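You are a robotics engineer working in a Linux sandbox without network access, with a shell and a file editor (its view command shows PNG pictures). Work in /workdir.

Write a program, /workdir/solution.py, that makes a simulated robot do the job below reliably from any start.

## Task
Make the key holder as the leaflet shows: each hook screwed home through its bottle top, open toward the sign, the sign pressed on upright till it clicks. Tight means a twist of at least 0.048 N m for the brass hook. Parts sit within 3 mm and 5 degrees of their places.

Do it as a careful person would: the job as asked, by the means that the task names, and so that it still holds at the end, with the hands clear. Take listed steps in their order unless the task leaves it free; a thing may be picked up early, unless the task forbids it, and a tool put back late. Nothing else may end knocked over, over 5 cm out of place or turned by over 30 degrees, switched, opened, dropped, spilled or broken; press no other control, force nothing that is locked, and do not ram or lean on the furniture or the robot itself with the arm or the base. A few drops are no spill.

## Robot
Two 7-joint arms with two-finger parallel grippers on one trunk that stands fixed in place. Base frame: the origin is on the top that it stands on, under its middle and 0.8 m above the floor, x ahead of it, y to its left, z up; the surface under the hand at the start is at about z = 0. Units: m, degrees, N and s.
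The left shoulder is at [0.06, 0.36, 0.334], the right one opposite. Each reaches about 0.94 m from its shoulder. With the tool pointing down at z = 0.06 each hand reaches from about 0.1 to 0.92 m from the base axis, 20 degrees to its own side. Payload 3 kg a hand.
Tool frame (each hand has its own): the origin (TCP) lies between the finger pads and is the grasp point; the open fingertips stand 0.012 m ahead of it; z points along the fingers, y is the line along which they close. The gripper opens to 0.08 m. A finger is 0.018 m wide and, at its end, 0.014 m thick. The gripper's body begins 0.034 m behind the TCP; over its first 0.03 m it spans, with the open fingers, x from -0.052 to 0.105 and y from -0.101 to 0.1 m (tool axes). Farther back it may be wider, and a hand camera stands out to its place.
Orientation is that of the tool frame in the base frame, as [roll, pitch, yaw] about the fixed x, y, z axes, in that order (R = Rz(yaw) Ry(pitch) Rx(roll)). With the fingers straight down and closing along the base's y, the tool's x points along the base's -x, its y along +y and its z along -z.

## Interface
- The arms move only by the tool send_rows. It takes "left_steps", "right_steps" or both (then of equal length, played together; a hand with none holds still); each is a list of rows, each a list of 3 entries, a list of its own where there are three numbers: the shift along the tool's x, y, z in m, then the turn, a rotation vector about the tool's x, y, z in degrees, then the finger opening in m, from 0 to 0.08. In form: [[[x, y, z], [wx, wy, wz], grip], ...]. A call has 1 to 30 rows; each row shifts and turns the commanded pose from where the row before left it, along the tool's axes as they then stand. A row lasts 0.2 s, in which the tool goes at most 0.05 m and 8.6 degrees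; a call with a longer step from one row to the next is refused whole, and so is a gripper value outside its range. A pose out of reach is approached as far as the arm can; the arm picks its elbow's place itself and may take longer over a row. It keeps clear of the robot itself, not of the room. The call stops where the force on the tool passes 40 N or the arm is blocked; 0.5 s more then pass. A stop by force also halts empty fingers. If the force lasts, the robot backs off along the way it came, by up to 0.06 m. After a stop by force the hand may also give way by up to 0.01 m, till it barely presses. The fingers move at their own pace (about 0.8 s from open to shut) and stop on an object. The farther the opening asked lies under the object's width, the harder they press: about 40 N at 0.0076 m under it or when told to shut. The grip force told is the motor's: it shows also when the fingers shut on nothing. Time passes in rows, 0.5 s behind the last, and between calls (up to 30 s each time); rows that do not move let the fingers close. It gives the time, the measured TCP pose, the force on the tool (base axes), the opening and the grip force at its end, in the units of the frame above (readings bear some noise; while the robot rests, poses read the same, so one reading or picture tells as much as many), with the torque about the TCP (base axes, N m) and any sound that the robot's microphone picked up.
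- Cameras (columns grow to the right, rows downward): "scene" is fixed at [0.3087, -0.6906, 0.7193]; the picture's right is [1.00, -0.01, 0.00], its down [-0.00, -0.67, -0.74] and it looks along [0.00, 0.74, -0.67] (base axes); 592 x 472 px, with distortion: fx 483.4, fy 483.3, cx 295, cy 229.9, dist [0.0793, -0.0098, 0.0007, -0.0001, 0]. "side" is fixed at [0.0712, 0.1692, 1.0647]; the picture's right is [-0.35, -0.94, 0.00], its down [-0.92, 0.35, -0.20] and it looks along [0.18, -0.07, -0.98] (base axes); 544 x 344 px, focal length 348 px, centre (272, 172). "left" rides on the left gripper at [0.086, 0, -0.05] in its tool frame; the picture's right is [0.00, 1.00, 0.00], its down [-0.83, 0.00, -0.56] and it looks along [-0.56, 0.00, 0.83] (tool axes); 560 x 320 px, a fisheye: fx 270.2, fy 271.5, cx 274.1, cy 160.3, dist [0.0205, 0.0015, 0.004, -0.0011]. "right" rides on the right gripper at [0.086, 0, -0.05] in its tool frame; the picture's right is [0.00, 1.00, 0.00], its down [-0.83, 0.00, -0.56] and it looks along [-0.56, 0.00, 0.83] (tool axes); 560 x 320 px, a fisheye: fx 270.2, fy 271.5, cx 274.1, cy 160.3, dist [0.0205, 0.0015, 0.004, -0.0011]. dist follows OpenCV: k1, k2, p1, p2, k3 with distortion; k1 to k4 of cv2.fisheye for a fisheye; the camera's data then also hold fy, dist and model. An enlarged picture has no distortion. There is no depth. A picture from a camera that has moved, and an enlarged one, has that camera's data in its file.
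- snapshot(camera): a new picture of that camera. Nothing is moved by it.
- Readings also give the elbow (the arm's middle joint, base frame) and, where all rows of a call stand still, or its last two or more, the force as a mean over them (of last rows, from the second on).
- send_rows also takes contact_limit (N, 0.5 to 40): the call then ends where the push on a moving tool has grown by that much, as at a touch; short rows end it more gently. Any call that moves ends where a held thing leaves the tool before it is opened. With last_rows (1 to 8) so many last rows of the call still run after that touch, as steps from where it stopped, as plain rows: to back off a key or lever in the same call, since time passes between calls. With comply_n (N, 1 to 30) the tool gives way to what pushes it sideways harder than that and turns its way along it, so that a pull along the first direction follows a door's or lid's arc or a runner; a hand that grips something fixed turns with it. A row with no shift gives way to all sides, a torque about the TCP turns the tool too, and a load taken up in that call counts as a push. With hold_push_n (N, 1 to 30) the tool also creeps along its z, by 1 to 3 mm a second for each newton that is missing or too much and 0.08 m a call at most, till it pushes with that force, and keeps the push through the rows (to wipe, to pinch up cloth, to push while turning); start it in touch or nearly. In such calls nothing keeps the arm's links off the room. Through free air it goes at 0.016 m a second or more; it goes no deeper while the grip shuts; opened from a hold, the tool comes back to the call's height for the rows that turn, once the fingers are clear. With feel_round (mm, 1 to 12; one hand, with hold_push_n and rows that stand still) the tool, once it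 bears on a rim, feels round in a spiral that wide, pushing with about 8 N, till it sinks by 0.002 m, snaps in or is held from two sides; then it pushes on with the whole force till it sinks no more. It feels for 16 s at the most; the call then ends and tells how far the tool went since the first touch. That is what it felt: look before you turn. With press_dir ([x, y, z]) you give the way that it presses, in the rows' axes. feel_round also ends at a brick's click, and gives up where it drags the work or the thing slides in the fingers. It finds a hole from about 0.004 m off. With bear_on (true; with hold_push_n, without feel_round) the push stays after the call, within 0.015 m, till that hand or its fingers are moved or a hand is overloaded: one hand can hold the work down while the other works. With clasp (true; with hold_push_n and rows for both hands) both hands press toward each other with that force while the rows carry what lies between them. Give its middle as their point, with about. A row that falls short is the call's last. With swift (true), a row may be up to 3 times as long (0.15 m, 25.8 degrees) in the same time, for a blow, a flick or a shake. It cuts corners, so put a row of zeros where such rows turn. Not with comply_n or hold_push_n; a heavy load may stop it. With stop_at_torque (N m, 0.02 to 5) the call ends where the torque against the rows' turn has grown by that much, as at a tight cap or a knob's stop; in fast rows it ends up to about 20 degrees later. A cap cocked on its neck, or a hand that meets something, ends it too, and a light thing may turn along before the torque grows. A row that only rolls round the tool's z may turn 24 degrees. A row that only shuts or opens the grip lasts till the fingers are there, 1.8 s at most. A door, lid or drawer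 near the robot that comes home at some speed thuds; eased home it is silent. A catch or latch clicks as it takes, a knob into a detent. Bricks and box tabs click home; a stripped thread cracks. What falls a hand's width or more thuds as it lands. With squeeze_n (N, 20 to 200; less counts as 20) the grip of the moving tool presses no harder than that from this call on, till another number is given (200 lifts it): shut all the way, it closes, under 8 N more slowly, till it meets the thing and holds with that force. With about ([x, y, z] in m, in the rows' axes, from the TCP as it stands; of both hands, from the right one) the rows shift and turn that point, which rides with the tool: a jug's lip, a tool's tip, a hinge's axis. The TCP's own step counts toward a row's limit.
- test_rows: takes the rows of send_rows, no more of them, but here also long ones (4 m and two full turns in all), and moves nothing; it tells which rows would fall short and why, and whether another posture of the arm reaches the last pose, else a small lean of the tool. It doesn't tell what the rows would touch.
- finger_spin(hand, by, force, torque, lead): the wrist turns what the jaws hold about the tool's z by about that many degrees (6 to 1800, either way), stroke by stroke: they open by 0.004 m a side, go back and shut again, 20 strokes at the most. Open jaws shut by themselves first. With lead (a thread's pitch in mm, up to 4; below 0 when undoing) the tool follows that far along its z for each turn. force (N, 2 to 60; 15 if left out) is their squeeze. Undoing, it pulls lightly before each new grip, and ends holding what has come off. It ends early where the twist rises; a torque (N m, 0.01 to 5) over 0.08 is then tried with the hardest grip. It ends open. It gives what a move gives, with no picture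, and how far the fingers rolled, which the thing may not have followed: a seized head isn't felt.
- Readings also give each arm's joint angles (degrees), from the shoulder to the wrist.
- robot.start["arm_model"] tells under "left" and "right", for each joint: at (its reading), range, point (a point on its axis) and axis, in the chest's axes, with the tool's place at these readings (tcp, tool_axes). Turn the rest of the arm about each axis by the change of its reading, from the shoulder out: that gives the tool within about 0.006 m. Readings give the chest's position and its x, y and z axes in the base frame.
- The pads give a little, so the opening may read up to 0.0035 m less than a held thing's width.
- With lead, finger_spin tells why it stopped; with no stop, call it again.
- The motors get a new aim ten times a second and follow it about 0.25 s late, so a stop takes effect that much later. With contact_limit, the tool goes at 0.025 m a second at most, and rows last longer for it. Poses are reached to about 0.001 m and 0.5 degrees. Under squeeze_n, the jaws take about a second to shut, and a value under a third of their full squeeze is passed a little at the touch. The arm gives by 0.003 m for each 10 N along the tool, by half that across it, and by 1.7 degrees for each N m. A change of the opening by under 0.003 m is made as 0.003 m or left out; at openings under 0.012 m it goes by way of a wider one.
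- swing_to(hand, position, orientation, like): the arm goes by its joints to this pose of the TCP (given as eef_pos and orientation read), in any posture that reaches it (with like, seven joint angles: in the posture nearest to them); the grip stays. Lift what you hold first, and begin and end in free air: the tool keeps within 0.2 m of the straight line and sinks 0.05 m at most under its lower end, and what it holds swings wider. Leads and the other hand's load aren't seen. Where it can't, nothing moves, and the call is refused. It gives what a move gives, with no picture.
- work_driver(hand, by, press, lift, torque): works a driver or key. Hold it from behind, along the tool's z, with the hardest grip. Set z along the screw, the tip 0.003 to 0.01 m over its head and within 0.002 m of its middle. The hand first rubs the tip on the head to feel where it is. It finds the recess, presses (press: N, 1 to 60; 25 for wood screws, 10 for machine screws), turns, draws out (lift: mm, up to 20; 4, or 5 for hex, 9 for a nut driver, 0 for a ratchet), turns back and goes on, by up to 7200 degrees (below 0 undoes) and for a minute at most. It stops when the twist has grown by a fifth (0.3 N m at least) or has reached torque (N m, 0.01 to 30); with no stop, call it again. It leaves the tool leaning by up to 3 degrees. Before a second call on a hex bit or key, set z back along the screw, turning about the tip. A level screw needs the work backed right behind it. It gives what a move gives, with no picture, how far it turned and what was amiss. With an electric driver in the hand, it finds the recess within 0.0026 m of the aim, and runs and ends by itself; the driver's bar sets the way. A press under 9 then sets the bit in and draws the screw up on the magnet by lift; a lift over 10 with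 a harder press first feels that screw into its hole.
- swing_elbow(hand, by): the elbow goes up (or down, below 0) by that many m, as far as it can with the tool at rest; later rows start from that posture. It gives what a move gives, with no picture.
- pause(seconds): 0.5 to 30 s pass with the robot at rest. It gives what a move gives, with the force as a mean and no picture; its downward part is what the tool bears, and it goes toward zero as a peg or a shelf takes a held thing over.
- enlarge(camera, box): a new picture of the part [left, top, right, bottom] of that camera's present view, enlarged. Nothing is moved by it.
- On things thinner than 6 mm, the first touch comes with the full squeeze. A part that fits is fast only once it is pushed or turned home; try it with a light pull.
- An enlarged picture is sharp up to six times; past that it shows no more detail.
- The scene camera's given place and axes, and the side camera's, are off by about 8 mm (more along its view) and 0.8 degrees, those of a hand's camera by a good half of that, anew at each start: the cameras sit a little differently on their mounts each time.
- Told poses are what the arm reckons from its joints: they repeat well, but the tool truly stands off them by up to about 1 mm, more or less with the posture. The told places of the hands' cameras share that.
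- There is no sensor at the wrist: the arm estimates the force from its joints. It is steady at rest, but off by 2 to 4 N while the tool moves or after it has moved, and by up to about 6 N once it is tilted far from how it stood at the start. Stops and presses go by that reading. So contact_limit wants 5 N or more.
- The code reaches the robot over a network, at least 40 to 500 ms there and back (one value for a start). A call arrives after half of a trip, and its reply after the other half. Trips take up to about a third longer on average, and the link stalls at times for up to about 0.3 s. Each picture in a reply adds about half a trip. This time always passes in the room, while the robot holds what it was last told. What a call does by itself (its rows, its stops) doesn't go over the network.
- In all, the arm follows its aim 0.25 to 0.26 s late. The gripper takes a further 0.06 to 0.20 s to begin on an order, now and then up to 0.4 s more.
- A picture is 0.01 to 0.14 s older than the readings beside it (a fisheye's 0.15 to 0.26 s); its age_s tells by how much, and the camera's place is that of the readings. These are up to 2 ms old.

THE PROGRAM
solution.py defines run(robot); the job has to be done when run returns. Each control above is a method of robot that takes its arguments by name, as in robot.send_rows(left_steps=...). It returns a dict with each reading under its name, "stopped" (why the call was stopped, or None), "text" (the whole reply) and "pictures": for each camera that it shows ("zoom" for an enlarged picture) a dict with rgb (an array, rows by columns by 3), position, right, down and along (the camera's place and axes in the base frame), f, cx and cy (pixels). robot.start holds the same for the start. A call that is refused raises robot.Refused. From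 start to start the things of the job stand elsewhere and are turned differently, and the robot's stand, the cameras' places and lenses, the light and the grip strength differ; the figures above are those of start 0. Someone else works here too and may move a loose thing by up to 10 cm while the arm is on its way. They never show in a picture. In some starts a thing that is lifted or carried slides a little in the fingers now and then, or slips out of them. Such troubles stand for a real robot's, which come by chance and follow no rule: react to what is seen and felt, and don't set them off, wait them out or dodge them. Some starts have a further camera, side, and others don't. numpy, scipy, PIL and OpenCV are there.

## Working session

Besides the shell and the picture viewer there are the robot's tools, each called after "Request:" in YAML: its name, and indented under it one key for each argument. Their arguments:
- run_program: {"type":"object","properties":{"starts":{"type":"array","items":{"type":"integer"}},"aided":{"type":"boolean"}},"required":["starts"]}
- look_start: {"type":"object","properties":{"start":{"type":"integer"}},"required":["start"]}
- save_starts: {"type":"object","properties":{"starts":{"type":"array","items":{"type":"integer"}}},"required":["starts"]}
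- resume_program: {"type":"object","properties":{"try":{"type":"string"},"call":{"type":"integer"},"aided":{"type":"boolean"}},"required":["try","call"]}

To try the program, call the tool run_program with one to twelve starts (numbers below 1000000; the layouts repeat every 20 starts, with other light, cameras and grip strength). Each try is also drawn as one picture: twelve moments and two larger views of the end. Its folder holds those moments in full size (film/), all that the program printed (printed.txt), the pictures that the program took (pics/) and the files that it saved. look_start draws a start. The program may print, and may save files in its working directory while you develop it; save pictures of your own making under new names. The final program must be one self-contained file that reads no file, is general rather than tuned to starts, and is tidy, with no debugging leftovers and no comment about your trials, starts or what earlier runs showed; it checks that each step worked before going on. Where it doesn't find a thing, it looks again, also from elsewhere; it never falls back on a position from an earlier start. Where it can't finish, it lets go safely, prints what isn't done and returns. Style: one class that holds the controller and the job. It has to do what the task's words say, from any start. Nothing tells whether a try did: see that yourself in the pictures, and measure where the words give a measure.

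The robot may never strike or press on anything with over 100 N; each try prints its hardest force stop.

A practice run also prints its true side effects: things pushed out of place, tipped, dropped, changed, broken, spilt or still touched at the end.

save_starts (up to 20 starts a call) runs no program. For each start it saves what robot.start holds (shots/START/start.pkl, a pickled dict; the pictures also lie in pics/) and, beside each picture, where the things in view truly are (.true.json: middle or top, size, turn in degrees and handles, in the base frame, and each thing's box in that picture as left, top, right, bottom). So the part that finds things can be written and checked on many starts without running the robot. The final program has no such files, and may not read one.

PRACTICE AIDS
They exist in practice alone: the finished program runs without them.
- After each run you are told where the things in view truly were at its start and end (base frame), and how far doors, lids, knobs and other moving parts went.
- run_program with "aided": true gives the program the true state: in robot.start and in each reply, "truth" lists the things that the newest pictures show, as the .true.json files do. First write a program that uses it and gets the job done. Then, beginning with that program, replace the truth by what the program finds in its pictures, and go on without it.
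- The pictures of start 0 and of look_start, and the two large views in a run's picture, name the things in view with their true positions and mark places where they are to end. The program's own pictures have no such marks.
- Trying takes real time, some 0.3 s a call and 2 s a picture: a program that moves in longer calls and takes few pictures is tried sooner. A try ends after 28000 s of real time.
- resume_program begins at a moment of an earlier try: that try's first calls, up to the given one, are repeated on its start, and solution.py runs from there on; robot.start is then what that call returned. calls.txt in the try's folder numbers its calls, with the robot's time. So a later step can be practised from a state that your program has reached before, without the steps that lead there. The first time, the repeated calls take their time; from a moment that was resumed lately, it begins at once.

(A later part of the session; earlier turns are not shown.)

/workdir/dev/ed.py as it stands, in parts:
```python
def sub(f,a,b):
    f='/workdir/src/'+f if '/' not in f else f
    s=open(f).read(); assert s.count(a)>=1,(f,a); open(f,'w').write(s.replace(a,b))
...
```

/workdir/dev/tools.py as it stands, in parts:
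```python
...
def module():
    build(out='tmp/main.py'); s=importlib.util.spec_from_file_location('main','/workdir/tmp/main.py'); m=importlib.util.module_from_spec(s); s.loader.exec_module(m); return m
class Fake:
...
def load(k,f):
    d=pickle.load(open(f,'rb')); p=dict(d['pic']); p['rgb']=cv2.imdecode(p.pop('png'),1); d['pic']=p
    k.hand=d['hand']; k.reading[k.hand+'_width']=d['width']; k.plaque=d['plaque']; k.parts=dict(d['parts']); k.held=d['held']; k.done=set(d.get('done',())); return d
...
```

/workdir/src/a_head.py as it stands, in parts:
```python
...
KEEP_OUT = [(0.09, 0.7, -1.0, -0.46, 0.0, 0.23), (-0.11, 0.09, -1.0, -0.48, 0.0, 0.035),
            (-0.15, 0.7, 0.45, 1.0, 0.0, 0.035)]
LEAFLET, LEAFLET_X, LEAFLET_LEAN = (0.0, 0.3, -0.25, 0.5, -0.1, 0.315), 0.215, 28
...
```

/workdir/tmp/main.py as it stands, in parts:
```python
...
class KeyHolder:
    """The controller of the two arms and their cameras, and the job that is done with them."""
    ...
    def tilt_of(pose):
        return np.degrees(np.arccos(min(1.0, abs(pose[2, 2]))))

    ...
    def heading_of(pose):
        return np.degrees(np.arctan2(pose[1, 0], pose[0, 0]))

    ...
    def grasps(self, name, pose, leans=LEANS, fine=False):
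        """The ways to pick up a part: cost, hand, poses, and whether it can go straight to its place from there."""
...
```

```bash
cd /workdir && cat src/b_control.py src/g_run.py
```

```text
class KeyHolder:
    """The controller of the two arms and their cameras, and the job that is done with them."""

    def __init__(self, robot):
        self.robot = robot
        self.reading = dict(robot.start)
        chest = np.array(robot.start['chest position'])
        self.shoulder = {hand: chest + robot.start['arm_model'][hand]['point'][0] for hand in SIDE}
        self.uprights = np.array([chest[:2] - (0.03, 0)] + [shoulder[:2] for shoulder in self.shoulder.values()])
        self.bulk = np.vstack([self.filled(solid, 0.04) for solid in HAND + [FOREARM]])
        self.aim = {hand: self.measured(hand) for hand in SIDE}
        self.opening = dict.fromkeys(SIDE, 0.08)
        self.lens = {hand: robot.start['pictures'][hand] for hand in SIDE}
        self.mount = {hand: self.between(self.aim[hand], self.told_camera(self.lens[hand])) for hand in SIDE}
        self.mount_error = {hand: np.eye(4) for hand in SIDE}
        self.hand = None
        self.held, self.held_aside = None, None
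        self.plaque = None
        self.parts = {}
        self.done = set()
        self.vain_views, self.refusals, self.blocked_grasps = [], [], []
        self.clicked = False

    # ---- Geometry ----

    @staticmethod
    def pose(shift=(0, 0, 0), turn=(0, 0, 0)):
        pose = np.eye(4)
        pose[:3, :3] = Rotation.from_rotvec(np.array(turn, float), degrees=True).as_matrix()
        pose[:3, 3] = shift
        return pose

    @staticmethod
    def turn_of(pose):
        return Rotation.from_matrix(pose[:3, :3]).as_rotvec(degrees=True)

    @staticmethod
    def between(start, end):
        return np.linalg.inv(start) @ end

    @staticmethod
    def carry(pose, points):
        return np.asarray(points, float) @ pose[:3, :3].T + pose[:3, 3]

    @staticmethod
    def tilt_of(pose):
        return np.degrees(np.arccos(min(1.0, abs(pose[2, 2]))))

    @staticmethod
    def heading_of(pose):
        return np.degrees(np.arctan2(pose[1, 0], pose[0, 0]))

    @staticmethod
    def wrapped(angle, middle=0.0):
        return (angle - middle + 180) % 360 - 180 + middle

    @staticmethod
    def ring(radius, height=0.0, count=48):
        angles = np.arange(count) * 2 * np.pi / count
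        return np.c_[radius * np.cos(angles), radius * np.sin(angles), np.full(count, height)]

    @staticmethod
    def filled(solid, spacing):
        spans = [np.linspace(low, high, int(np.ceil((high - low) / spacing)) + 1)
                 for low, high in np.reshape(solid, (3, 2))]
        return np.stack(np.meshgrid(*spans), -1).reshape(-1, 3)

    @staticmethod
    def combinations(*choices):
        return np.stack(np.meshgrid(*choices), -1).reshape(-1, len(choices)).astype(float)

    def close(self, pose, other, distance, angle):
        step = self.between(pose, other)
        return np.linalg.norm(step[:3, 3]) < distance and np.linalg.norm(self.turn_of(step)) < angle

    def raised(self, pose, height):
        return self.pose(height * UP) @ pose

    def backed(self, tool, distance):
        return tool @ self.pose((0, 0, -distance))

    def downward(self, point, heading, lean=0.0):
        """The tool pointing down at a point, its camera toward a heading, leant about its closing line."""
        return self.pose(point, heading * UP) @ self.pose(turn=(180, 0, 0)) @ self.pose(turn=(0, lean, 0))

    @staticmethod
    def swing(axis, onto=UP):
        """The shortest turn that takes the direction onto to the direction axis."""
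        hinge = np.cross(onto, axis)
        sine = np.linalg.norm(hinge)
        return hinge / max(sine, 1e-9) * np.degrees(np.arctan2(sine, onto @ axis))

    # ---- Reach and room ----

    def wrist(self, hand, tool):
        """How far the wrist is from the shoulder, and the last joint's turn, for a pose of the tool."""
        along = tool[:3, 2]
        flange = tool[:3, 3] - WRIST_BACK * along - self.shoulder[hand]
        outward = flange - (flange @ along) * along
        outward /= np.linalg.norm(outward)
        turn = np.degrees(np.arctan2(-tool[:3, 0] @ np.cross(along, outward), tool[:3, 0] @ outward))
        return np.linalg.norm(flange - WRIST_ASIDE * outward), self.wrapped(turn, np.mean(WRIST_RANGE[hand]))

    def elbow_room(self, hand, tool):
        """How freely the hand moves near the robot itself: zero where it can go no nearer, one where it is free."""
        aside = np.linalg.norm(self.carry(tool, self.bulk)[:, None, :2] - self.uprights, axis=2).min()
        return min((aside - UPRIGHT_RADIUS) / 0.02, (self.wrist(hand, tool)[0] - ARM_SPAN[0]) / 0.07)

    def strain(self, hand, tool):
        """Zero for a pose in easy reach, one at the edge of the arm's range, infinite beyond it."""
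        span, turn = self.wrist(hand, tool)
        low, high = WRIST_RANGE[hand]
        spare = min(self.elbow_room(hand, tool), (ARM_SPAN[1] - span) / 0.035, (min(turn - low, high - turn) - 5) / 35)
        return max(0.0, 1 - spare) if spare >= 0 else np.inf

    def obstacles(self, but=None):
        """All that stands in the way, as frame, solid and the rounding of its upright edges."""
        found = [(np.eye(4), (-1, 2, -2, 2, -1, 0.28 if self.plaque is None else 0.0), 0.0)]
        if self.plaque is not None:
            found += [(self.plaque, solid, 0.0) for solid in [BOARD, PLAQUE] + FITTINGS + KEEP_OUT]
            found.append((self.plaque @ self.pose((LEAFLET_X, 0, 0), (0, LEAFLET_LEAN, 0)), LEAFLET, 0.0))
        if self.held_aside:
            found += [(self.aim[OTHER[self.hand]], solid, 0.0) for solid in HAND + [FOREARM]]
        for name, pose in self.parts.items():
            if name != but and not (self.held and self.held[0] == name):
                found += [(pose, solid, rounding) for solid, rounding in self.shape(name)]
        frames = np.linalg.inv(np.array([frame for frame, _, _ in found]))
        solids = np.array([solid for _, solid, _ in found]).reshape(-1, 3, 2)
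        frames[:, :3, 3] -= solids.mean(2)
        return frames, np.diff(solids)[..., 0] / 2, np.array([rounding for _, _, rounding in found])

    @staticmethod
    def shape(name):
        if name in TOPS:
            return [((-TOP_RADIUS, TOP_RADIUS, -TOP_RADIUS, TOP_RADIUS, 0.0, TOP_HEIGHT), TOP_RADIUS)]
        return [(SIGN, 0.0)] if name == 'sign' else [(HOOK_LOOP, 0.0), (HOOK_SHANK, 0.0)]

    def body(self, opening, load=None):
        """Points that fill the hand, and the part that it holds, in the tool's frame."""
        half = opening / 2
        finger = np.vstack([self.filled((-0.009, 0.009, half, half + 0.0145, -0.004, FINGERTIP), 0.006),
                            self.filled((-0.01, 0.01, half + 0.006, half + 0.027, -0.034, -0.014), 0.011)])
        points = [finger, finger * (1, -1, 1), self.filled(FOREARM, 0.04)]
        points += [self.filled(solid, 0.015) for solid in HAND]
        if load:
            points += [self.carry(load[1], self.filled(solid, 0.012)) for solid, _ in self.shape(load[0])]
        return np.vstack(points)

    @staticmethod
    def room(pose, points, obstacles):
        """The least distance from points, given in a pose's frame, to the obstacles."""
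        frames, halves, roundings = obstacles
        placed = frames @ pose
        beyond = np.abs(points @ placed[:, :3, :3].transpose(0, 2, 1) + placed[:, None, :3, 3]) - halves[:, None]
        flat = np.maximum(beyond[..., :2] + roundings[:, None, None], 0)
        aside = np.maximum(np.hypot(flat[..., 0], flat[..., 1]) - roundings[:, None], 0)
        return np.hypot(aside, np.maximum(beyond[..., 2], 0)).min()

    # ---- Motion ----

    def measured(self, hand):
        pose = self.pose(self.reading[hand + '_eef_pos'])
        pose[:3, :3] = Rotation.from_euler('xyz', self.reading[hand + '_orientation'], degrees=True).as_matrix()
        return pose

    def width(self):
        return self.reading[self.hand + '_width']

    def rows(self, poses):
        steps = [self.between(start, end) for start, end in zip([self.aim[self.hand]] + poses, poses)]
        return [[step[:3, 3].tolist(), self.turn_of(step).tolist(), self.opening[self.hand]] for step in steps]

    def send(self, rows, **options):
        """Plays rows on the working hand. Tells whether a stop that the options ask for ended them."""
        hand = self.hand
        reply = self.robot.send_rows(**{hand + '_steps': rows}, **options)
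        self.reading.update(reply)
        self.clicked |= any(sound in str(reply.get('heard')) for sound in ('snap', 'click'))
        for shift, turn, _ in rows:
            self.aim[hand] = self.aim[hand] @ self.pose(shift, turn)
        short = 'out of reach' in reply['text'] and not self.close(self.aim[hand], self.measured(hand), 0.004, 3)
        if reply['stopped'] or short:
            self.aim[hand] = self.measured(hand)
        if self.held and self.width() < self.held[2] / 2:
            name, self.held = self.held[0], None
            if name in self.loose():
                del self.parts[name]
            raise RuntimeError(f'the {self.title(name)} left the fingers')
        if short or (reply['stopped'] and not {'contact_limit', 'stop_at_torque'} & set(options)):
            raise RuntimeError(reply['stopped'] or 'a pose was out of reach')
        return bool(reply['stopped'])

    def follow(self, poses, **options):
        rows = self.rows(poses)
        return any(self.send(rows[first:first + 30], **options) for first in range(0, len(rows), 30))

    def line(self, start, end, pace=0.04):
        shift, turn = end[:3, 3] - start[:3, 3], self.turn_of(self.between(start, end))
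        count = max(1, int(np.ceil(max(np.linalg.norm(shift) / pace, np.linalg.norm(turn) / 8.4))))
        return [self.pose(shift * share) @ start @ self.pose(turn=turn * share)
                for share in np.arange(1, count + 1) / count]

    def move(self, goal, pace=0.04, rest=0, **options):
        return self.follow(self.line(self.aim[self.hand], goal, pace) + [goal] * rest, **options)

    def settle_at(self, goal):
        """Goes to a near pose and takes out what the arm is left off it by."""
        self.move(goal, 0.02, rest=2)
        self.aim[self.hand] = self.measured(self.hand)
        if np.linalg.norm((self.aim[self.hand] - goal)[:3, 3]) > 0.3 * MM:
            self.move(goal, rest=1)

    def feel_to(self, goal, pace, enough=0.0):
        """Moves toward a goal till the tool meets something, or is near enough. Returns how far short it is left.

        The force that the arm reckons can mimic a touch, so a touch counts only if a second go gets no farther.
        """
        short = np.inf
        while self.move(goal, pace, contact_limit=8):
            before, short = short, np.linalg.norm((self.aim[self.hand] - goal)[:3, 3])
            if short <= enough or before - short < 0.8 * MM:
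                return short
        return 0.0

    def set_opening(self, opening, **options):
        self.opening[self.hand] = opening
        self.send([[[0, 0, 0], [0, 0, 0], opening]], **options)

    def sweep(self, start, goal):
        """Poses from start to goal that turn the wrist the way that it can go."""
        ends = []
        for tool in (start, goal):
            lean = self.swing(-tool[:3, 2])
            out = tool[:3, 3] - WRIST_BACK * tool[:3, 2] - self.shoulder[self.hand]
            heading = self.wrapped(self.heading_of(self.pose(turn=-lean) @ tool),
                                   np.degrees(np.arctan2(out[1], out[0])) + self.wrist(self.hand, tool)[1])
            ends.append(np.r_[tool[:3, 3], lean, heading])
        change = ends[1] - ends[0]
        count = max(1, int(np.ceil(max(np.linalg.norm(change[:3]) / 0.038, np.linalg.norm(change[3:]) / 8))))
        return [self.pose(state[:3], state[3:6]) @ self.downward((0, 0, 0), state[6])
                for state in np.linspace(ends[0], ends[1], count + 1)]

    def arched(self, poses, direction, free):
        """The poses, each shifted in a direction till it is free, and then as far as makes them one arch."""
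        needs = [next((shift for shift in np.arange(0, 0.4, 0.01) if free(self.pose(shift * direction) @ pose)), 0.0)
                 for pose in poses]
        arch = np.array(needs)
        for first in range(len(needs)):
            for last in range(first + 2, len(needs)):
                chord = np.linspace(needs[first], needs[last], last - first + 1)
                arch[first:last + 1] = np.maximum(arch[first:last + 1], chord)
        return [self.pose(shift * direction) @ pose for pose, shift in zip(poses, arch)]

    def route(self, goal):
        """Poses to the goal that bow out from the robot and arch over all obstacles."""
        hand, start = self.hand, self.aim[self.hand]
        points, obstacles = self.body(max(self.width(), self.opening[hand]), self.held), self.obstacles()
        poses = self.sweep(start, goal)
        if len(poses) > 2:
            bowed = self.arched(poses, np.array([1.0, 0, 0]), lambda pose: self.elbow_room(hand, pose) > 0.6)
            poses = [start] + bowed[1:-1] + [goal]
        poses = self.arched(poses, UP, lambda pose: self.room(pose, points, obstacles) > 0.016)
        rise, fall = poses[0][2, 3] > start[2, 3] + MM, poses[-1][2, 3] > goal[2, 3] + MM
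        poses = [start] + poses[:1] * 2 * int(rise) + poses[1:] + [poses[-1], goal] * int(fall)
        return [pose for before, after in zip(poses, poses[1:]) for pose in self.line(before, after, 0.048)]

    def reaches(self, poses):
        """Asks the robot whether the working hand can follow these poses, once it is clear of where it is."""
        poses = poses[::-1][::len(poses) // 28 + 1][::-1]
        text = self.robot.test_rows(**{self.hand + '_steps': self.rows(poses)})['text']
        short = re.search(r'fall short: row (?:\d+, )*(\d+)', text)
        return short is None or int(short[1]) <= min(3, len(poses) - 4)

    def travel(self, goal, opening=None):
        if opening is not None:
            self.opening[self.hand] = opening
        self.follow(self.route(goal) + [goal] * 2)
        self.aim[self.hand] = self.measured(self.hand)

    def park(self):
        if self.hand:
            place = self.shoulder[self.hand] + (PARK_OUT, PARK_ASIDE * SIDE[self.hand], 0)
            self.travel(self.downward((*place[:2], PARK_HEIGHT), 180))
            self.hand = None
        return True

    def use(self, hand):
        """Makes this the working hand; the other one waits out of its way."""
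        if self.hand != hand:
            self.park()
            self.hand = hand

    def switch_to(self, hand):
        """Makes this the working hand while the other one stays where it is, with what it holds."""
        self.hand, self.held, self.held_aside = hand, self.held_aside, self.held

    def first_in_reach(self, options):
        """Of (cost, hand, poses to pass, ...) the cheapest that the robot says it can follow.

        A refusal counts against that hand's options at that place, and most against those that end in a like pose.
        """
        costs, hands = np.array([option[0] for option in options], float), np.array([option[1] for option in options])
        ends = np.reshape([option[2][-1] for option in options], (-1, 4, 4))

        def doubt(hand, refused):
            there = (hands == hand) & (np.linalg.norm((ends - refused)[:, :3, 3], axis=1) < 0.13)
            return there * (0.1 + np.maximum(0, 0.4 - np.linalg.norm(ends - refused, axis=(1, 2))))

        costs += sum(doubt(*refusal) for refusal in self.refusals)
        for _ in range(70):
            if not np.isfinite(costs).any():
                break
            best = np.argmin(costs + 0.4 * (hands != self.hand))
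            _, hand, poses = options[best][:3]
            self.use(hand)
            if self.reaches(self.route(poses[0]) + list(poses[1:])):
                return options[best]
            self.refusals.append((hand, poses[-1]))
            costs += doubt(hand, poses[-1])
            costs[best] = np.inf
        return None

    # ---- The job ----

    @staticmethod
    def note(trouble):
        print(f'A step went wrong: {trouble}')

    def tried(self, step, *arguments):
        """Runs a step. Tells whether it worked."""
        try:
            return step(*arguments)
        except (RuntimeError, self.robot.Refused) as trouble:
            self.note(trouble)
            return False

    def go_on_with_holder(self):
        """Where the waiting hand holds a part, parks the empty one and makes the holder the working hand."""
        if self.held_aside:
            holder = OTHER[self.hand]
            self.park()
            self.switch_to(holder)

    def put_away(self):
        """Sets the held part where it can be taken anew: a hook in the rack, another part on a free place."""
        self.go_on_with_holder()
        name, in_hand, _ = self.held
        if not name.endswith('hook'):
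            self.put_down()
        elif self.tilt_of(in_hand) < 20:
            self.rack_hook()
        elif self.loop_stands_out(in_hand):
            self.hand_over()
            self.go_on_with_holder()
            self.rack_hook()
        else:
            self.let_down()

    def let_down(self):
        """Lowers the held part onto an end of the board, as flat as the hand can, and lets go."""
        self.go_on_with_holder()
        name, in_hand, _ = self.held
        obstacles, points, ways = self.obstacles(), self.body(GAP, self.held), []
        middle = self.carry(in_hand, HOOK_TIP / 2 * name.endswith('hook'))
        for y, heading, lean in self.combinations((-0.275, 0.275), range(0, 360, 30), LEANS):
            tool = self.downward((0, 0, 0), heading, lean)
            turned, lowest = self.carry(tool, middle), self.carry(tool, points)[:, 2].min()
            tool[:3, 3] = self.carry(self.plaque, (0.03, y, BOARD[5] + 0.004)) - (*turned[:2], lowest)
            ways += [(cost + 100 * (turned[2] - lowest), hand, poses)
                     for cost, hand, poses in self.approaches(tool, points, obstacles, True) if hand == self.hand]
        way = self.first_in_reach(ways)
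        if way is None:
            raise RuntimeError(f'there is no room to let go of the {self.title(name)}')
        self.travel(way[2][1])
        self.feel_to(way[2][2], 0.002, enough=0.004)
        self.let_go(self.aim[self.hand] @ in_hand)

    def attempt(self, step, *arguments):
        """One go at a step, once the hands are empty and open. Tells whether it worked."""
        for way in (self.put_away, self.put_away, self.let_down):
            if self.held or self.held_aside:
                self.tried(way)
        if self.held or self.held_aside:
            return False
        if self.hand and self.opening[self.hand] == 0:
            self.tried(self.set_opening, GAP)
        return self.tried(step, *arguments)

    def run(self):
        """Does the leaflet's steps in their order, going back to one that has come undone.

        A part that has had several goes in vain waits till the others of its step have had theirs.
        """
        steps = [(self.seat_top, list(TOPS)), (self.mount_sign, ['sign']),
                 (self.fix_hook, [colour + ' hook' for colour in TOPS])]
        goes = {name: 0 for _, names in steps for name in names}
        if any(self.attempt(self.survey) for _ in range(3)):
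            while len(self.done) < len(goes):
                step, names = next((step, names) for step, names in steps if not self.done.issuperset(names))
                name = min((name for name in names if name not in self.done), key=lambda name: goes[name] // IN_A_ROW)
                if goes[name] == GOES:
                    break
                goes[name] += 1
                if self.attempt(step, name):
                    self.done.add(name)
                    self.refusals = []
        clear = any(self.attempt(self.park) for _ in range(3))
        undone = [f'the {self.title(name)} is not in place' for name in goes if name not in self.done]
        undone += [] if clear else ['the hands are not clear']
        print('Not done: ' + '; '.join(undone) + '.' if undone else 'The key holder is made.')


def run(robot):
    KeyHolder(robot).run()
```

```bash
cd /workdir && cat tmp/t7.py; echo ------; cat tmp/t9.py; echo -----; cat tmp/t2.py; echo -----; cat dev/tools.py; ls runs | tail -8
```

```text
import sys; sys.path.insert(0,'/workdir/tmp'); sys.path.insert(0,'/workdir/dev')
from t2 import *
k=m.KeyHolder(Fake(76)); d=load(k,'runs/035_start76/d026_top.pkl'); p=d['res']
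for dd in eval(sys.argv[1]):
    q=k.pose(np.array(dd)*1e-3)@p; k.parts['green']=q; t=time.time()
    W=sorted(k.grasps('green',q,m.FINE_LEANS,True),key=lambda w:w[0]); L=[w for w in W if w[1]=='left']
    def f(w):
        T=w[2][-1]; x,y,z=q[:3,2]@T[:3,:3]; c=k.carry(np.linalg.inv(T),k.carry(q,(0,0,.006)))
        return '[c%.1f h%d t%d skew%d slant%d mid x%.1f d%.1f]'%(w[0],k.heading_of(T),k.tilt_of(T),np.degrees(np.arcsin(abs(y))),np.degrees(np.arctan2(x,-z)),c[0]*1e3,12-c[2]*1e3)
    print(dd,len(L),len(W)-len(L),*map(f,L[:4]),'%.0fs'%(time.time()-t),flush=True)
------
import sys; sys.path.insert(0,'/workdir/tmp'); sys.path.insert(0,'/workdir/dev')
from t2 import *
def blank(y0):
    k=m.KeyHolder(Fake(0)); k.plaque=k.pose((0.295,y0,0)); k.hand='left'
    for c in m.TOPS: k.parts[c+' hook']=k.rack_place(c)
    return k
def hang(k,x,y,out,tilt):
    """top hanging over the edge at plaque point (x,y), outward direction out"""
    out=np.array([*out,0.]); t=np.radians(tilt)
    low=0.009/np.tan(t); c=np.array([x,y,0])+out*(low-0.015*np.cos(t)); c[2]=0.015*np.sin(t)
    return k.plaque@k.pose(c,tilt*np.cross(m.UP,out))
def cases(y0):
    k=blank(y0)
    for tilt in (24,34):
        for x in (-0.105,-0.095,-0.08,-0.065,-0.05): yield k,('L',x,tilt),hang(k,x,0.35,(0,1),tilt)
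        for y in (0.345,0.33,0.31,0.29,0.27,0.24): yield k,('N',y,tilt),hang(k,-0.11,y,(-1,0),tilt)
if __name__=='__main__':
  for y0 in map(float,sys.argv[1:]):
    out=[]
    for k,tag,p in cases(y0):
        k.parts['green']=p; t=time.time()
        W=k.grasps('green',p); F=k.grasps('green',p,m.FINE_LEANS,True) if sum(w[1]=='left' for w in W)<3 else []
        f=lambda W:'%dl%dr'%(sum(w[1]=='left' for w in W),sum(w[1]=='right' for w in W))
        out.append('%s%g/%d:%s'%(*tag,f(W))+('>'+f(F) if F or len(W)<3 else ''))
    print(y0,' '.join(out),flush=True)
-----
import sys,time; sys.path.insert(0,'dev')
from tools import *
import importlib.util as iu; _s=iu.spec_from_file_location('main','/workdir/tmp/main.py'); m=iu.module_from_spec(_s); _s.loader.exec_module(m)
def layout(s):
    T={}
    for f in sorted(glob.glob(f'shots/{s}/pics/*.true.json')):
        for t in json.load(open(f))['things']:
            if 'centre' in t: T[(t['name'],tuple(t['centre']))]=t
    return list(T.values())
def setup(s):
    k=m.KeyHolder(Fake(s)); L=layout(s); y0=np.mean([t['centre'][1] for t in L if 'hook' in t['name']])
    k.plaque=k.pose((0.295,y0,0))
    for c in m.TOPS: k.parts[c+' hook']=k.rack_place(c)
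    for t in L:
        if 'drilled' in t['name']:
            c=t['name'].split()[1]; p=k.resting(c,t['centre'])
            if t['tilt']:
                ax=k.swing(p[:3,2]); ax=ax/max(np.linalg.norm(ax),1e-9)*t['tilt']; p=k.pose(t['centre'],ax)@k.pose((0,0,-0.006))
            k.parts[c]=p
        if 'sign' in t['name']: k.parts['sign']=k.pose(t['centre'],(0,0,t['yaw']))@k.pose(turn=(-t['tilt'],0,0))@k.pose((0,0,-0.007))
    return k
if __name__=='__main__':
  for s in map(int,sys.argv[1:]):
    k=setup(s); out=[]; t0=time.time()
    for n in k.loose():
        W=sorted(k.grasps(n,k.parts[n]),key=lambda w:w[0])
        if len(W)<12:
            out.append('[%d]'%len(W)); W=sorted(k.grasps(n,k.parts[n],m.FINE_LEANS,True),key=lambda w:w[0])
        if W:
            w=W[0]; h=k.between(k.parts[n],w[2][-1]); out.append(f"{n[:3]}:{len(W)} c{w[0]:.1f} {w[1][0]} t{k.tilt_of(w[2][-1]):.0f} l{k.tilt_of(h):.0f} {'D' if w[3] else 'R'}")
        else: out.append(n[:3]+':NONE')
        k.parts[n]=k.place_of(n)
    print(s,' | '.join(out),round(time.time()-t0,1))
-----
"""offline helpers: build, fake robot, drawing"""
import sys,glob,pickle,json,importlib.util,numpy as np,cv2,os
def build(dev=None,out='solution.py'):
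    t=''.join(open(f).read() for f in sorted(glob.glob('/workdir/src/[a-z]_*.py')))
    if dev is not None: t+='\n\n'+dev+'\n'+open('/workdir/dev/wrap.py').read()
    open('/workdir/'+out,'w').write(t)
def module():
    build(out='tmp/main.py'); s=importlib.util.spec_from_file_location('main','/workdir/tmp/main.py'); m=importlib.util.module_from_spec(s); s.loader.exec_module(m); return m
class Fake:
    class Refused(Exception): pass
    def __init__(s,n=0): s.start=pickle.load(open(f'/workdir/shots/{n}/start.pkl','rb'))
    def test_rows(s,**k): return {'text':'every row is in reach'}
def draw(k,pic,pose,segs,im=None,col=(255,0,255),up=1):
    if im is None: im=cv2.resize(pic['rgb'][:,:,::-1],None,fx=up,fy=up,interpolation=cv2.INTER_CUBIC)
    for a,b in segs:
        P=k.project(pic,k.carry(pose,np.linspace(a,b,max(2,int(np.linalg.norm(b-a)/0.002)))[:-1]))
        for p in (P+0.5)*up-0.5: cv2.circle(im,tuple(int(v) for v in np.round(p*16)),16,col,-1,cv2.LINE_AA,4)
    return im
def mont(ims,cols,w,out='/workdir/tmp/a.png',labels=None,flip=True):
    ims=[cv2.resize(i[::-1,::-1] if flip else i,(w,int(i.shape[0]*w/i.shape[1])),interpolation=cv2.INTER_AREA) for i in ims]
    H=max(i.shape[0] for i in ims); R=(len(ims)+cols-1)//cols; M=np.zeros((R*H,cols*w,3),np.uint8)
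    for n,i in enumerate(ims):
        if labels: cv2.putText(i,labels[n],(3,14),0,0.45,(0,0,0),3); cv2.putText(i,labels[n],(3,14),0,0.45,(255,255,255),1)
        M[n//cols*H:n//cols*H+i.shape[0],n%cols*w:n%cols*w+w]=i
    cv2.imwrite(out,M)
def load(k,f):
    d=pickle.load(open(f,'rb')); p=dict(d['pic']); p['rgb']=cv2.imdecode(p.pop('png'),1); d['pic']=p
    k.hand=d['hand']; k.reading[k.hand+'_width']=d['width']; k.plaque=d['plaque']; k.parts=dict(d['parts']); k.held=d['held']; k.done=set(d.get('done',())); return d
def show(files,cols=4,w=420):
    m=module(); k=m.KeyHolder(Fake()); ims=[];lab=[]
    for f in files:
        d=load(k,f); p=d['pic']; r=d.get('res'); im=p['rgb'][:,:,::-1].copy()
        if r is not None:
            if d['kind']=='top': im=draw(k,p,r,k.top_outline(p,r,d['args'][4] if len(d['args'])>4 else False))
            if d['kind']=='sign': im=draw(k,p,r,k.sign_outline())
            if d['kind']=='hook': im=draw(k,p,r,k.hook_outline(p,r))
            if d['kind']=='trace': im=draw(k,p,r,k.closed(np.vstack([m.WIRE,m.HOOK_TIP]))[:-1])
            if d['kind']=='seat': im=draw(k,p,r,np.vstack([k.closed(k.ring(0.016,0.004)),k.closed(k.ring(0.0019,0,16))]))
        ims.append(im); lab.append(f.split('/')[-2][4:]+' '+f.split('/')[-1][:-4])
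    mont(ims,cols,w,labels=lab)
if __name__=='__main__':
    dev=sys.argv[1] if len(sys.argv)>1 else None
    if len(sys.argv)>2:
        import base64,zlib
        dev='STATE=%r\n'%base64.b64encode(zlib.compress(open('/workdir/runs/%s/s%04d.pkl'%(sys.argv[2],int(sys.argv[3])),'rb').read())).decode()+dev
    build(dev)
036_start10
036_start19
036_start72
036_start76
037_start16
037_start72
037_start76
037_start91
```

```bash
cd /workdir && cp -r src tmp/src_bak_2245 && python3 - <<'E'
import sys; sys.path.insert(0,'dev')
from ed import *
sub('src/a_head.py',"(-0.15, 0.7, 0.45, 1.0, 0.0, 0.035)]","(-0.15, 0.7, 0.45, 1.0, 0.0, 0.05)]") if False else None
E
cat dev/ed.py; python3 -c "
import sys; sys.path.insert(0,'dev')
from tools import *; module()"; python3 tmp/t7.py "[(0,0,0),(0,0,-1),(1,1,0)]"
```

```text
def sub(f,a,b):
    f='/workdir/src/'+f if '/' not in f else f
    s=open(f).read(); assert s.count(a)>=1,(f,a); open(f,'w').write(s.replace(a,b))
def part(f,a,b,new):
    """replace from marker a up to (not including) marker b"""
    f='/workdir/src/'+f if '/' not in f else f
    s=open(f).read(); i=s.index(a); j=s.index(b,i+1) if b else len(s); open(f,'w').write(s[:i]+new+s[j:])
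(0, 0, 0) 19 37 [c9.3 h135 t39 skew23 slant65 mid x-5.4 d5.9] [c9.3 h134 t40 skew19 slant62 mid x-6.1 d5.2] [c9.5 h139 t40 skew21 slant60 mid x-6.1 d5.3] [c9.7 h125 t41 skew12 slant63 mid x-8.0 d3.7] 30s
(0, 0, -1) 5 11 [c10.0 h134 t40 skew19 slant62 mid x-6.9 d4.3] [c10.0 h135 t39 skew23 slant65 mid x-6.1 d5.0] [c10.3 h139 t40 skew21 slant60 mid x-6.8 d4.4] [c10.4 h129 t40 skew17 slant64 mid x-6.9 d4.1] 30s
(1, 1, 0) 17 30 [c9.3 h134 t40 skew19 slant62 mid x-6.1 d5.2] [c9.7 h125 t41 skew12 slant63 mid x-8.0 d3.7] [c9.8 h132 t40 skew16 slant62 mid x-6.9 d4.3] [c9.8 h126 t36 skew12 slant58 mid x-7.7 d3.8] 26s
```

```bash
cd /workdir && cat > tmp/t10.py <<'E'
import sys; sys.path.insert(0,'/workdir/tmp'); sys.path.insert(0,'/workdir/dev')
from t2 import *
import collections
for H in (0.035,0.05):
  m.KEEP_OUT[2]=(-0.15,0.7,0.45,1.0,0.0,H)
  for f in sys.argv[1:]:
    k=m.KeyHolder(Fake(76)); d=load(k,f); q=d['res']; k.parts['green']=q
    W=sorted(k.grasps('green',q,m.FINE_LEANS,True),key=lambda w:w[0]); L=[w for w in W if w[1]=='left']
    c=collections.Counter(int(round(k.heading_of(w[2][-1])/20)*20) for w in L)
    print(H,f,np.round(q[:3,3],4),round(k.tilt_of(q),1),len(L),dict(c),[(round(w[0],1),int(k.heading_of(w[2][-1])),int(k.tilt_of(w[2][-1]))) for w in L[:4]],flush=True)
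E
ls runs/037_start76 runs/037_start16 | grep top | head -80; grep -n "green" runs/037_start76/log.txt | head -30
```

```text
d004_top.pkl
d006_top.pkl
d007_top.pkl
d010_top.pkl
d012_top.pkl
d013_top.pkl
d016_top.pkl
d018_top.pkl
d019_top.pkl
d022_top.pkl
d024_top.pkl
d026_top.pkl
d028_top.pkl
d030_top.pkl
d032_top.pkl
d033_top.pkl
d036_top.pkl
d038_top.pkl
d039_top.pkl
d042_top.pkl
d004_top.pkl
d006_top.pkl
d007_top.pkl
d010_top.pkl
d012_top.pkl
d013_top.pkl
d016_top.pkl
d018_top.pkl
d019_top.pkl
d022_top.pkl
d024_top.pkl
d026_top.pkl
d028_top.pkl
d030_top.pkl
d032_top.pkl
d034_top.pkl
d036_top.pkl
d037_top.pkl
d040_top.pkl
d042_top.pkl
d043_top.pkl
d046_top.pkl
5:[28]   noticed green [194.7 365.   11.1] tilt 30.0 err [-1.3 -0.  -1.9] ttilt 34
42:[239] == seat_top green call 94
44:[249]  #24 top green  [196.1 365.3  12.8] tilt 34.0 err [ 0.1  0.3 -0.2] ttilt 34 share 0.95 
47:[293]  #26 top green  [196.  365.   12.4] tilt 30.8 err [-0.  -0.  -0.6] ttilt 34 share 0.95 
51:[336] TROUBLE RuntimeError('the fingers met something at the green top')
53:[336] == seat_top green call 112
55:[340]  #28 top green  [196.1 364.9  12. ] tilt 33.5 err [ 0.1 -0.1 -1. ] ttilt 34 share 0.91 
58:[383]  #30 top green  [196.6 364.6  11.6] tilt 34.0 err [ 0.6 -0.4 -1.4] ttilt 34 share 0.97 
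63:[420] TROUBLE RuntimeError('the fingers met something at the green top')
65:[420] == seat_top green call 136
67:[424]  #32 top green  [196.5 364.4  11.5] tilt 34.1 err [ 0.5 -0.6 -1.5] ttilt 34 share 1.00 
69:[446]  #34 top green  [196.6 364.4  12. ] tilt 33.7 err [ 0.6 -0.6 -1. ] ttilt 34 share 0.97 
72:[476]  picked green left tilt 40 lean 65 heading 130 w 0.0308
76:[494] == seat_top green call 156
77:[501]  #36 top green  [322.8 110.3  32.3] tilt 0.2 err [ 0.8 -0.7 -0.7] ttilt 0 share 1.00 
79:[515]  picked green left tilt 0 lean 0 heading 150 w 0.0293
80:[518]  #37 top green held [274.1 -65.2  67. ] tilt 1.0 err [ 1.1 -1.2 -1. ] ttilt 0 share 0.98 slid [ 0.9  0.1 -0.1]
83:[528]  #40 top green  [272.5 -66.2  28.5] tilt 0.1 err [ 0.5 -1.2 -0.5] ttilt 0 share 0.98 
118:[642] == fix_hook green hook call 235
```

```bash
cd /workdir && sed -n 42,76p runs/037_start76/log.txt | cut -c1-200; timeout 570 python3 tmp/t10.py runs/037_start76/d026_top.pkl runs/037_start76/d030_top.pkl runs/037_start76/d034_top.pkl runs/037_start16/d026_top.pkl
```

```text
[239] == seat_top green call 94
[239]   refused 0 of 0 [] FAILED
[249]  #24 top green  [196.1 365.3  12.8] tilt 34.0 err [ 0.1  0.3 -0.2] ttilt 34 share 0.95 
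[249]   refused 0 of 0 [] FAILED
[288]   refused 2 of 168 ['r [0.196 0.367 0.02 ] t35 [ 0.63 72.63]', 'r [0.196 0.366 0.021] t11 [  0.7  286.43]'] 
[293]  #26 top green  [196.  365.   12.4] tilt 30.8 err [-0.  -0.  -0.6] ttilt 34 share 0.95 
[293]   refused 0 of 0 [] FAILED
[332]     l 7 C at [197.3 369.4  25.6] off [0.1 0.3 3.4] F [-0.9, -2.3, 8.4] w 0.039 Tz -0.08 hd -136.3 STOP 7 (left
[334]     l 1 C at [197.9 368.3  25. ] off [ 0.7 -0.8  2.8] F [0.3, -2.0, 10.0] w 0.039 Tz -0.02 hd -135.8 STOP 1 (left
[336] TROUBLE RuntimeError('the fingers met something at the green top')
[336] == -> False
[336] == seat_top green call 112
[336]   refused 0 of 0 [] FAILED
[340]  #28 top green  [196.1 364.9  12. ] tilt 33.5 err [ 0.1 -0.1 -1. ] ttilt 34 share 0.91 
[340]   refused 0 of 0 [] FAILED
[379]   refused 6 of 60 ['l [0.196 0.366 0.021] t40 [  0.21 155.39]', 'r [0.196 0.366 0.02 ] t11 [  0.7  286.44]'] 
[383]  #30 top green  [196.6 364.6  11.6] tilt 34.0 err [ 0.6 -0.4 -1.4] ttilt 34 share 0.97 
[383]   refused 0 of 0 [] FAILED
[416]     l 7 C at [210.5 364.5  31.9] off [12.9 -1.1 10.5] F [1.3, -0.2, 1.1] w 0.0378 Tz -0.11 hd 159.5 STOP 4 (left
[417]     l 5 C at [209.1 364.9  31.4] off [11.5 -0.7 10. ] F [1.6, 0.4, 3.1] w 0.0378 Tz -0.11 hd 159.6 STOP 3 (left
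[419]     l 4 C at [208.6 364.8  31.2] off [11.  -0.8  9.8] F [0.6, -0.4, 2.5] w 0.0378 Tz -0.07 hd 160.0 STOP 3 (left
[420] TROUBLE RuntimeError('the fingers met something at the green top')
[420] == -> False
[420] == seat_top green call 136
[420]   refused 0 of 0 [] FAILED
[424]  #32 top green  [196.5 364.4  11.5] tilt 34.1 err [ 0.5 -0.6 -1.5] ttilt 34 share 1.00 
[424]   refused 0 of 0 [] FAILED
[446]  #34 top green  [196.6 364.4  12. ] tilt 33.7 err [ 0.6 -0.6 -1. ] ttilt 34 share 0.97 
[446]   refused 0 of 0 [] FAILED
[473]     l 7 C at [196.9 364.4  20.9] off [-0.1 -0.8 -0.3] F [2.8, -0.4, 4.0] w 0.0371 Tz 0.01 hd 130.4 
[476]  picked green left tilt 40 lean 65 heading 130 w 0.0308
[476]  put down
[491]     l 10 C at [326.1 110.2  47.4] off [-0.2 -0.5  4.2] F [2.4, 1.6, 1.4] w 0.0308 Tz 0.14 hd 54.9 STOP 10 (left
[494] == -> False
[494] == seat_top green call 156
0.035 runs/037_start76/d026_top.pkl [0.196  0.3619 0.0073] 30.8 28 {140: 18, 120: 8, 160: 2} [(np.float64(8.5), 134, 40), (np.float64(8.6), 125, 41), (np.float64(8.8), 126, 36), (np.float64(8.9), 125, 41)]
0.035 runs/037_start76/d030_top.pkl [0.1966 0.3613 0.0066] 34.0 8 {140: 7, 120: 1} [(np.float64(9.6), 134, 40), (np.float64(10.0), 132, 40), (np.float64(10.1), 129, 40), (np.float64(10.1), 135, 39)]
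0.035 runs/037_start76/d034_top.pkl [0.1966 0.3611 0.007 ] 33.7 17 {140: 11, 120: 5, 160: 1} [(np.float64(9.5), 134, 40), (np.float64(9.5), 129, 40), (np.float64(9.5), 125, 41), (np.float64(9.7), 126, 36)]
0.035 runs/037_start16/d026_top.pkl [0.1958 0.3629 0.0077] 30.4 60 {120: 12, 140: 42, 160: 6} [(np.float64(8.1), 127, 40), (np.float64(8.3), 139, 40), (np.float64(8.3), 134, 40), (np.float64(8.4), 144, 40)]
0.05 runs/037_start76/d026_top.pkl [0.196  0.3619 0.0073] 30.8 24 {140: 16, 120: 8} [(np.float64(8.5), 134, 40), (np.float64(8.6), 125, 41), (np.float64(8.8), 126, 36), (np.float64(8.9), 125, 41)]
0.05 runs/037_start76/d030_top.pkl [0.1966 0.3613 0.0066] 34.0 8 {140: 7, 120: 1} [(np.float64(9.6), 134, 40), (np.float64(10.0), 132, 40), (np.float64(10.1), 129, 40), (np.float64(10.1), 135, 39)]
0.05 runs/037_start76/d034_top.pkl [0.1966 0.3611 0.007 ] 33.7 14 {140: 9, 120: 5} [(np.float64(9.5), 134, 40), (np.float64(9.5), 129, 40), (np.float64(9.5), 125, 41), (np.float64(9.7), 126, 36)]
0.05 runs/037_start16/d026_top.pkl [0.1958 0.3629 0.0077] 30.4 49 {120: 12, 140: 37} [(np.float64(8.1), 127, 40), (np.float64(8.3), 139, 40), (np.float64(8.3), 134, 40), (np.float64(8.4), 144, 40)]
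```

```bash
cd /workdir && python3 - <<'E'
import sys; sys.path.insert(0,'dev')
from ed import *
sub('a_head.py',"(-0.15, 0.7, 0.45, 1.0, 0.0, 0.035)]","(-0.15, 0.7, 0.45, 1.0, 0.0, 0.05)]")
from tools import *; module()
E
ls shots | tr '\n' ' '; (timeout 560 python3 tmp/t2.py 0 1 2 3 4 5 6 7 8 9 > tmp/o1.txt &  timeout 560 python3 tmp/t2.py 10 11 12 13 14 15 16 17 18 19 > tmp/o2.txt; wait); cat tmp/o1.txt tmp/o2.txt
```

```text
0 1 10 11 12 13 14 15 16 17 18 19 2 3 4 5 6 7 76 8 9 91 0 red:154 c1.4 r t0 l0 D | ora:49 c2.3 l t30 l1 D | yel:37 c4.5 r t15 l15 R | gre:89 c0.6 r t0 l0 D | blu:146 c1.3 r t0 l0 D | sig:78 c0.9 l t0 l0 D 8.5
1 red:101 c1.4 r t0 l0 D | ora:46 c2.4 l t30 l1 D | yel:13 c1.6 l t0 l0 D | gre:33 c1.6 l t0 l0 D | blu:121 c0.8 r t0 l0 D | sig:85 c0.8 l t0 l0 D 10.5
2 red:192 c0.6 l t0 l0 D | ora:73 c1.5 l t30 l2 D | [0] | yel:14 c4.3 r t22 l22 D | gre:152 c1.5 r t0 l0 D | blu:22 c5.7 l t50 l81 R | sig:48 c1.9 r t0 l0 D 21.8
3 red:51 c4.3 r t16 l15 R | ora:148 c0.6 l t0 l0 D | yel:82 c0.6 l t0 l0 D | gre:135 c0.6 l t0 l0 D | blu:41 c4.2 r t15 l46 R | sig:36 c3.5 r t0 l0 R 8.6
4 red:111 c0.6 r t0 l0 D | ora:168 c0.6 r t0 l0 D | yel:23 c0.7 l t0 l0 D | gre:52 c0.6 l t0 l0 D | blu:70 c0.9 l t0 l0 D | sig:63 c0.8 l t0 l0 D 7.6
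5 red:165 c1.4 r t0 l0 D | ora:47 c1.2 r t0 l0 D | yel:91 c0.6 r t0 l0 D | gre:44 c4.2 r t9 l36 R | blu:26 c4.9 r t9 l32 R | sig:95 c0.9 l t0 l0 D 7.1
6 red:169 c0.6 r t0 l0 D | ora:134 c0.6 l t0 l0 D | yel:129 c0.6 r t0 l0 D | gre:50 c0.6 l t0 l0 D | blu:108 c2.9 r t0 l0 R | sig:66 c0.8 l t0 l0 D 7.6
7 red:16 c1.5 l t0 l0 D | ora:134 c0.6 r t0 l0 D | yel:70 c0.7 r t0 l0 D | gre:20 c4.8 r t0 l31 D | blu:165 c1.3 l t0 l0 D | sig:54 c3.3 l t0 l0 R 7.2
8 red:223 c0.6 r t0 l0 D | ora:26 c1.7 l t0 l0 D | yel:57 c1.0 r t0 l0 D | gre:156 c1.5 r t0 l0 D | blu:188 c1.5 l t0 l0 D | sig:34 c4.8 l t15 l15 R 6.9
9 red:57 c4.2 r t9 l36 R | ora:34 c0.6 l t0 l0 D | yel:203 c0.7 l t0 l0 D | gre:181 c1.2 l t0 l0 D | blu:134 c0.6 l t0 l0 D | sig:51 c1.4 r t0 l0 D 7.9
10 red:129 c0.6 r t0 l0 D | ora:24 c5.5 r t50 l79 R | yel:120 c0.6 r t0 l0 D | gre:38 c1.7 r t0 l0 D | blu:17 c5.3 l t0 l34 R | sig:75 c1.3 l t0 l0 D 8.6
11 red:189 c0.6 r t0 l0 D | ora:122 c0.6 l t0 l0 D | yel:48 c3.9 r t0 l25 D | [0] | gre:NONE | blu:188 c1.4 l t0 l0 D | [0] | sig:NONE 26.9
12 red:55 c2.1 r t30 l1 D | [7] | ora:492 c6.2 l t49 l79 R | yel:104 c0.6 l t0 l0 D | gre:80 c0.6 l t0 l0 D | blu:81 c1.4 r t0 l0 D | sig:30 c5.2 l t7 l16 R 31.9
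13 red:91 c0.6 r t0 l0 D | ora:49 c4.1 r t0 l29 R | yel:59 c3.9 l t30 l11 R | [10] | gre:57 c1.3 l t0 l0 D | blu:111 c1.3 r t0 l0 D | sig:58 c1.1 l t0 l0 D 16.8
14 red:68 c0.6 r t0 l0 D | ora:120 c0.6 r t0 l0 D | yel:76 c0.7 r t0 l0 D | gre:114 c0.6 r t0 l0 D | blu:60 c1.7 l t30 l1 D | sig:38 c1.8 r t0 l0 D 7.9
15 red:43 c0.6 r t0 l0 D | ora:49 c1.5 l t30 l3 D | yel:150 c0.6 r t0 l0 D | gre:38 c4.7 r t15 l15 R | blu:35 c3.9 r t17 l17 D | sig:48 c3.2 l t0 l0 R 7.9
16 red:36 c4.2 l t16 l11 R | ora:150 c0.6 r t0 l0 D | yel:54 c0.6 r t0 l0 D | [2] | gre:71 c8.3 r t35 l61 R | blu:118 c1.3 r t0 l0 D | sig:84 c0.9 l t0 l0 D 35.9
17 red:206 c0.6 r t0 l0 D | ora:178 c0.6 r t0 l0 D | yel:42 c0.6 l t0 l0 D | gre:56 c4.2 l t15 l48 R | blu:118 c2.8 r t0 l0 R | sig:27 c3.3 r t0 l0 R 7.4
18 red:21 c2.8 l t0 l0 R | ora:15 c5.3 r t15 l15 R | yel:55 c0.6 l t0 l0 D | gre:121 c1.0 r t0 l0 D | blu:29 c3.9 r t17 l17 D | sig:100 c1.0 r t0 l0 D 6.1
19 red:46 c3.8 l t30 l4 R | ora:57 c0.6 r t0 l0 D | yel:26 c1.6 r t0 l0 D | gre:14 c4.6 l t30 l6 R | blu:52 c1.8 l t30 l4 D | sig:90 c0.9 l t0 l0 D 7.3
```

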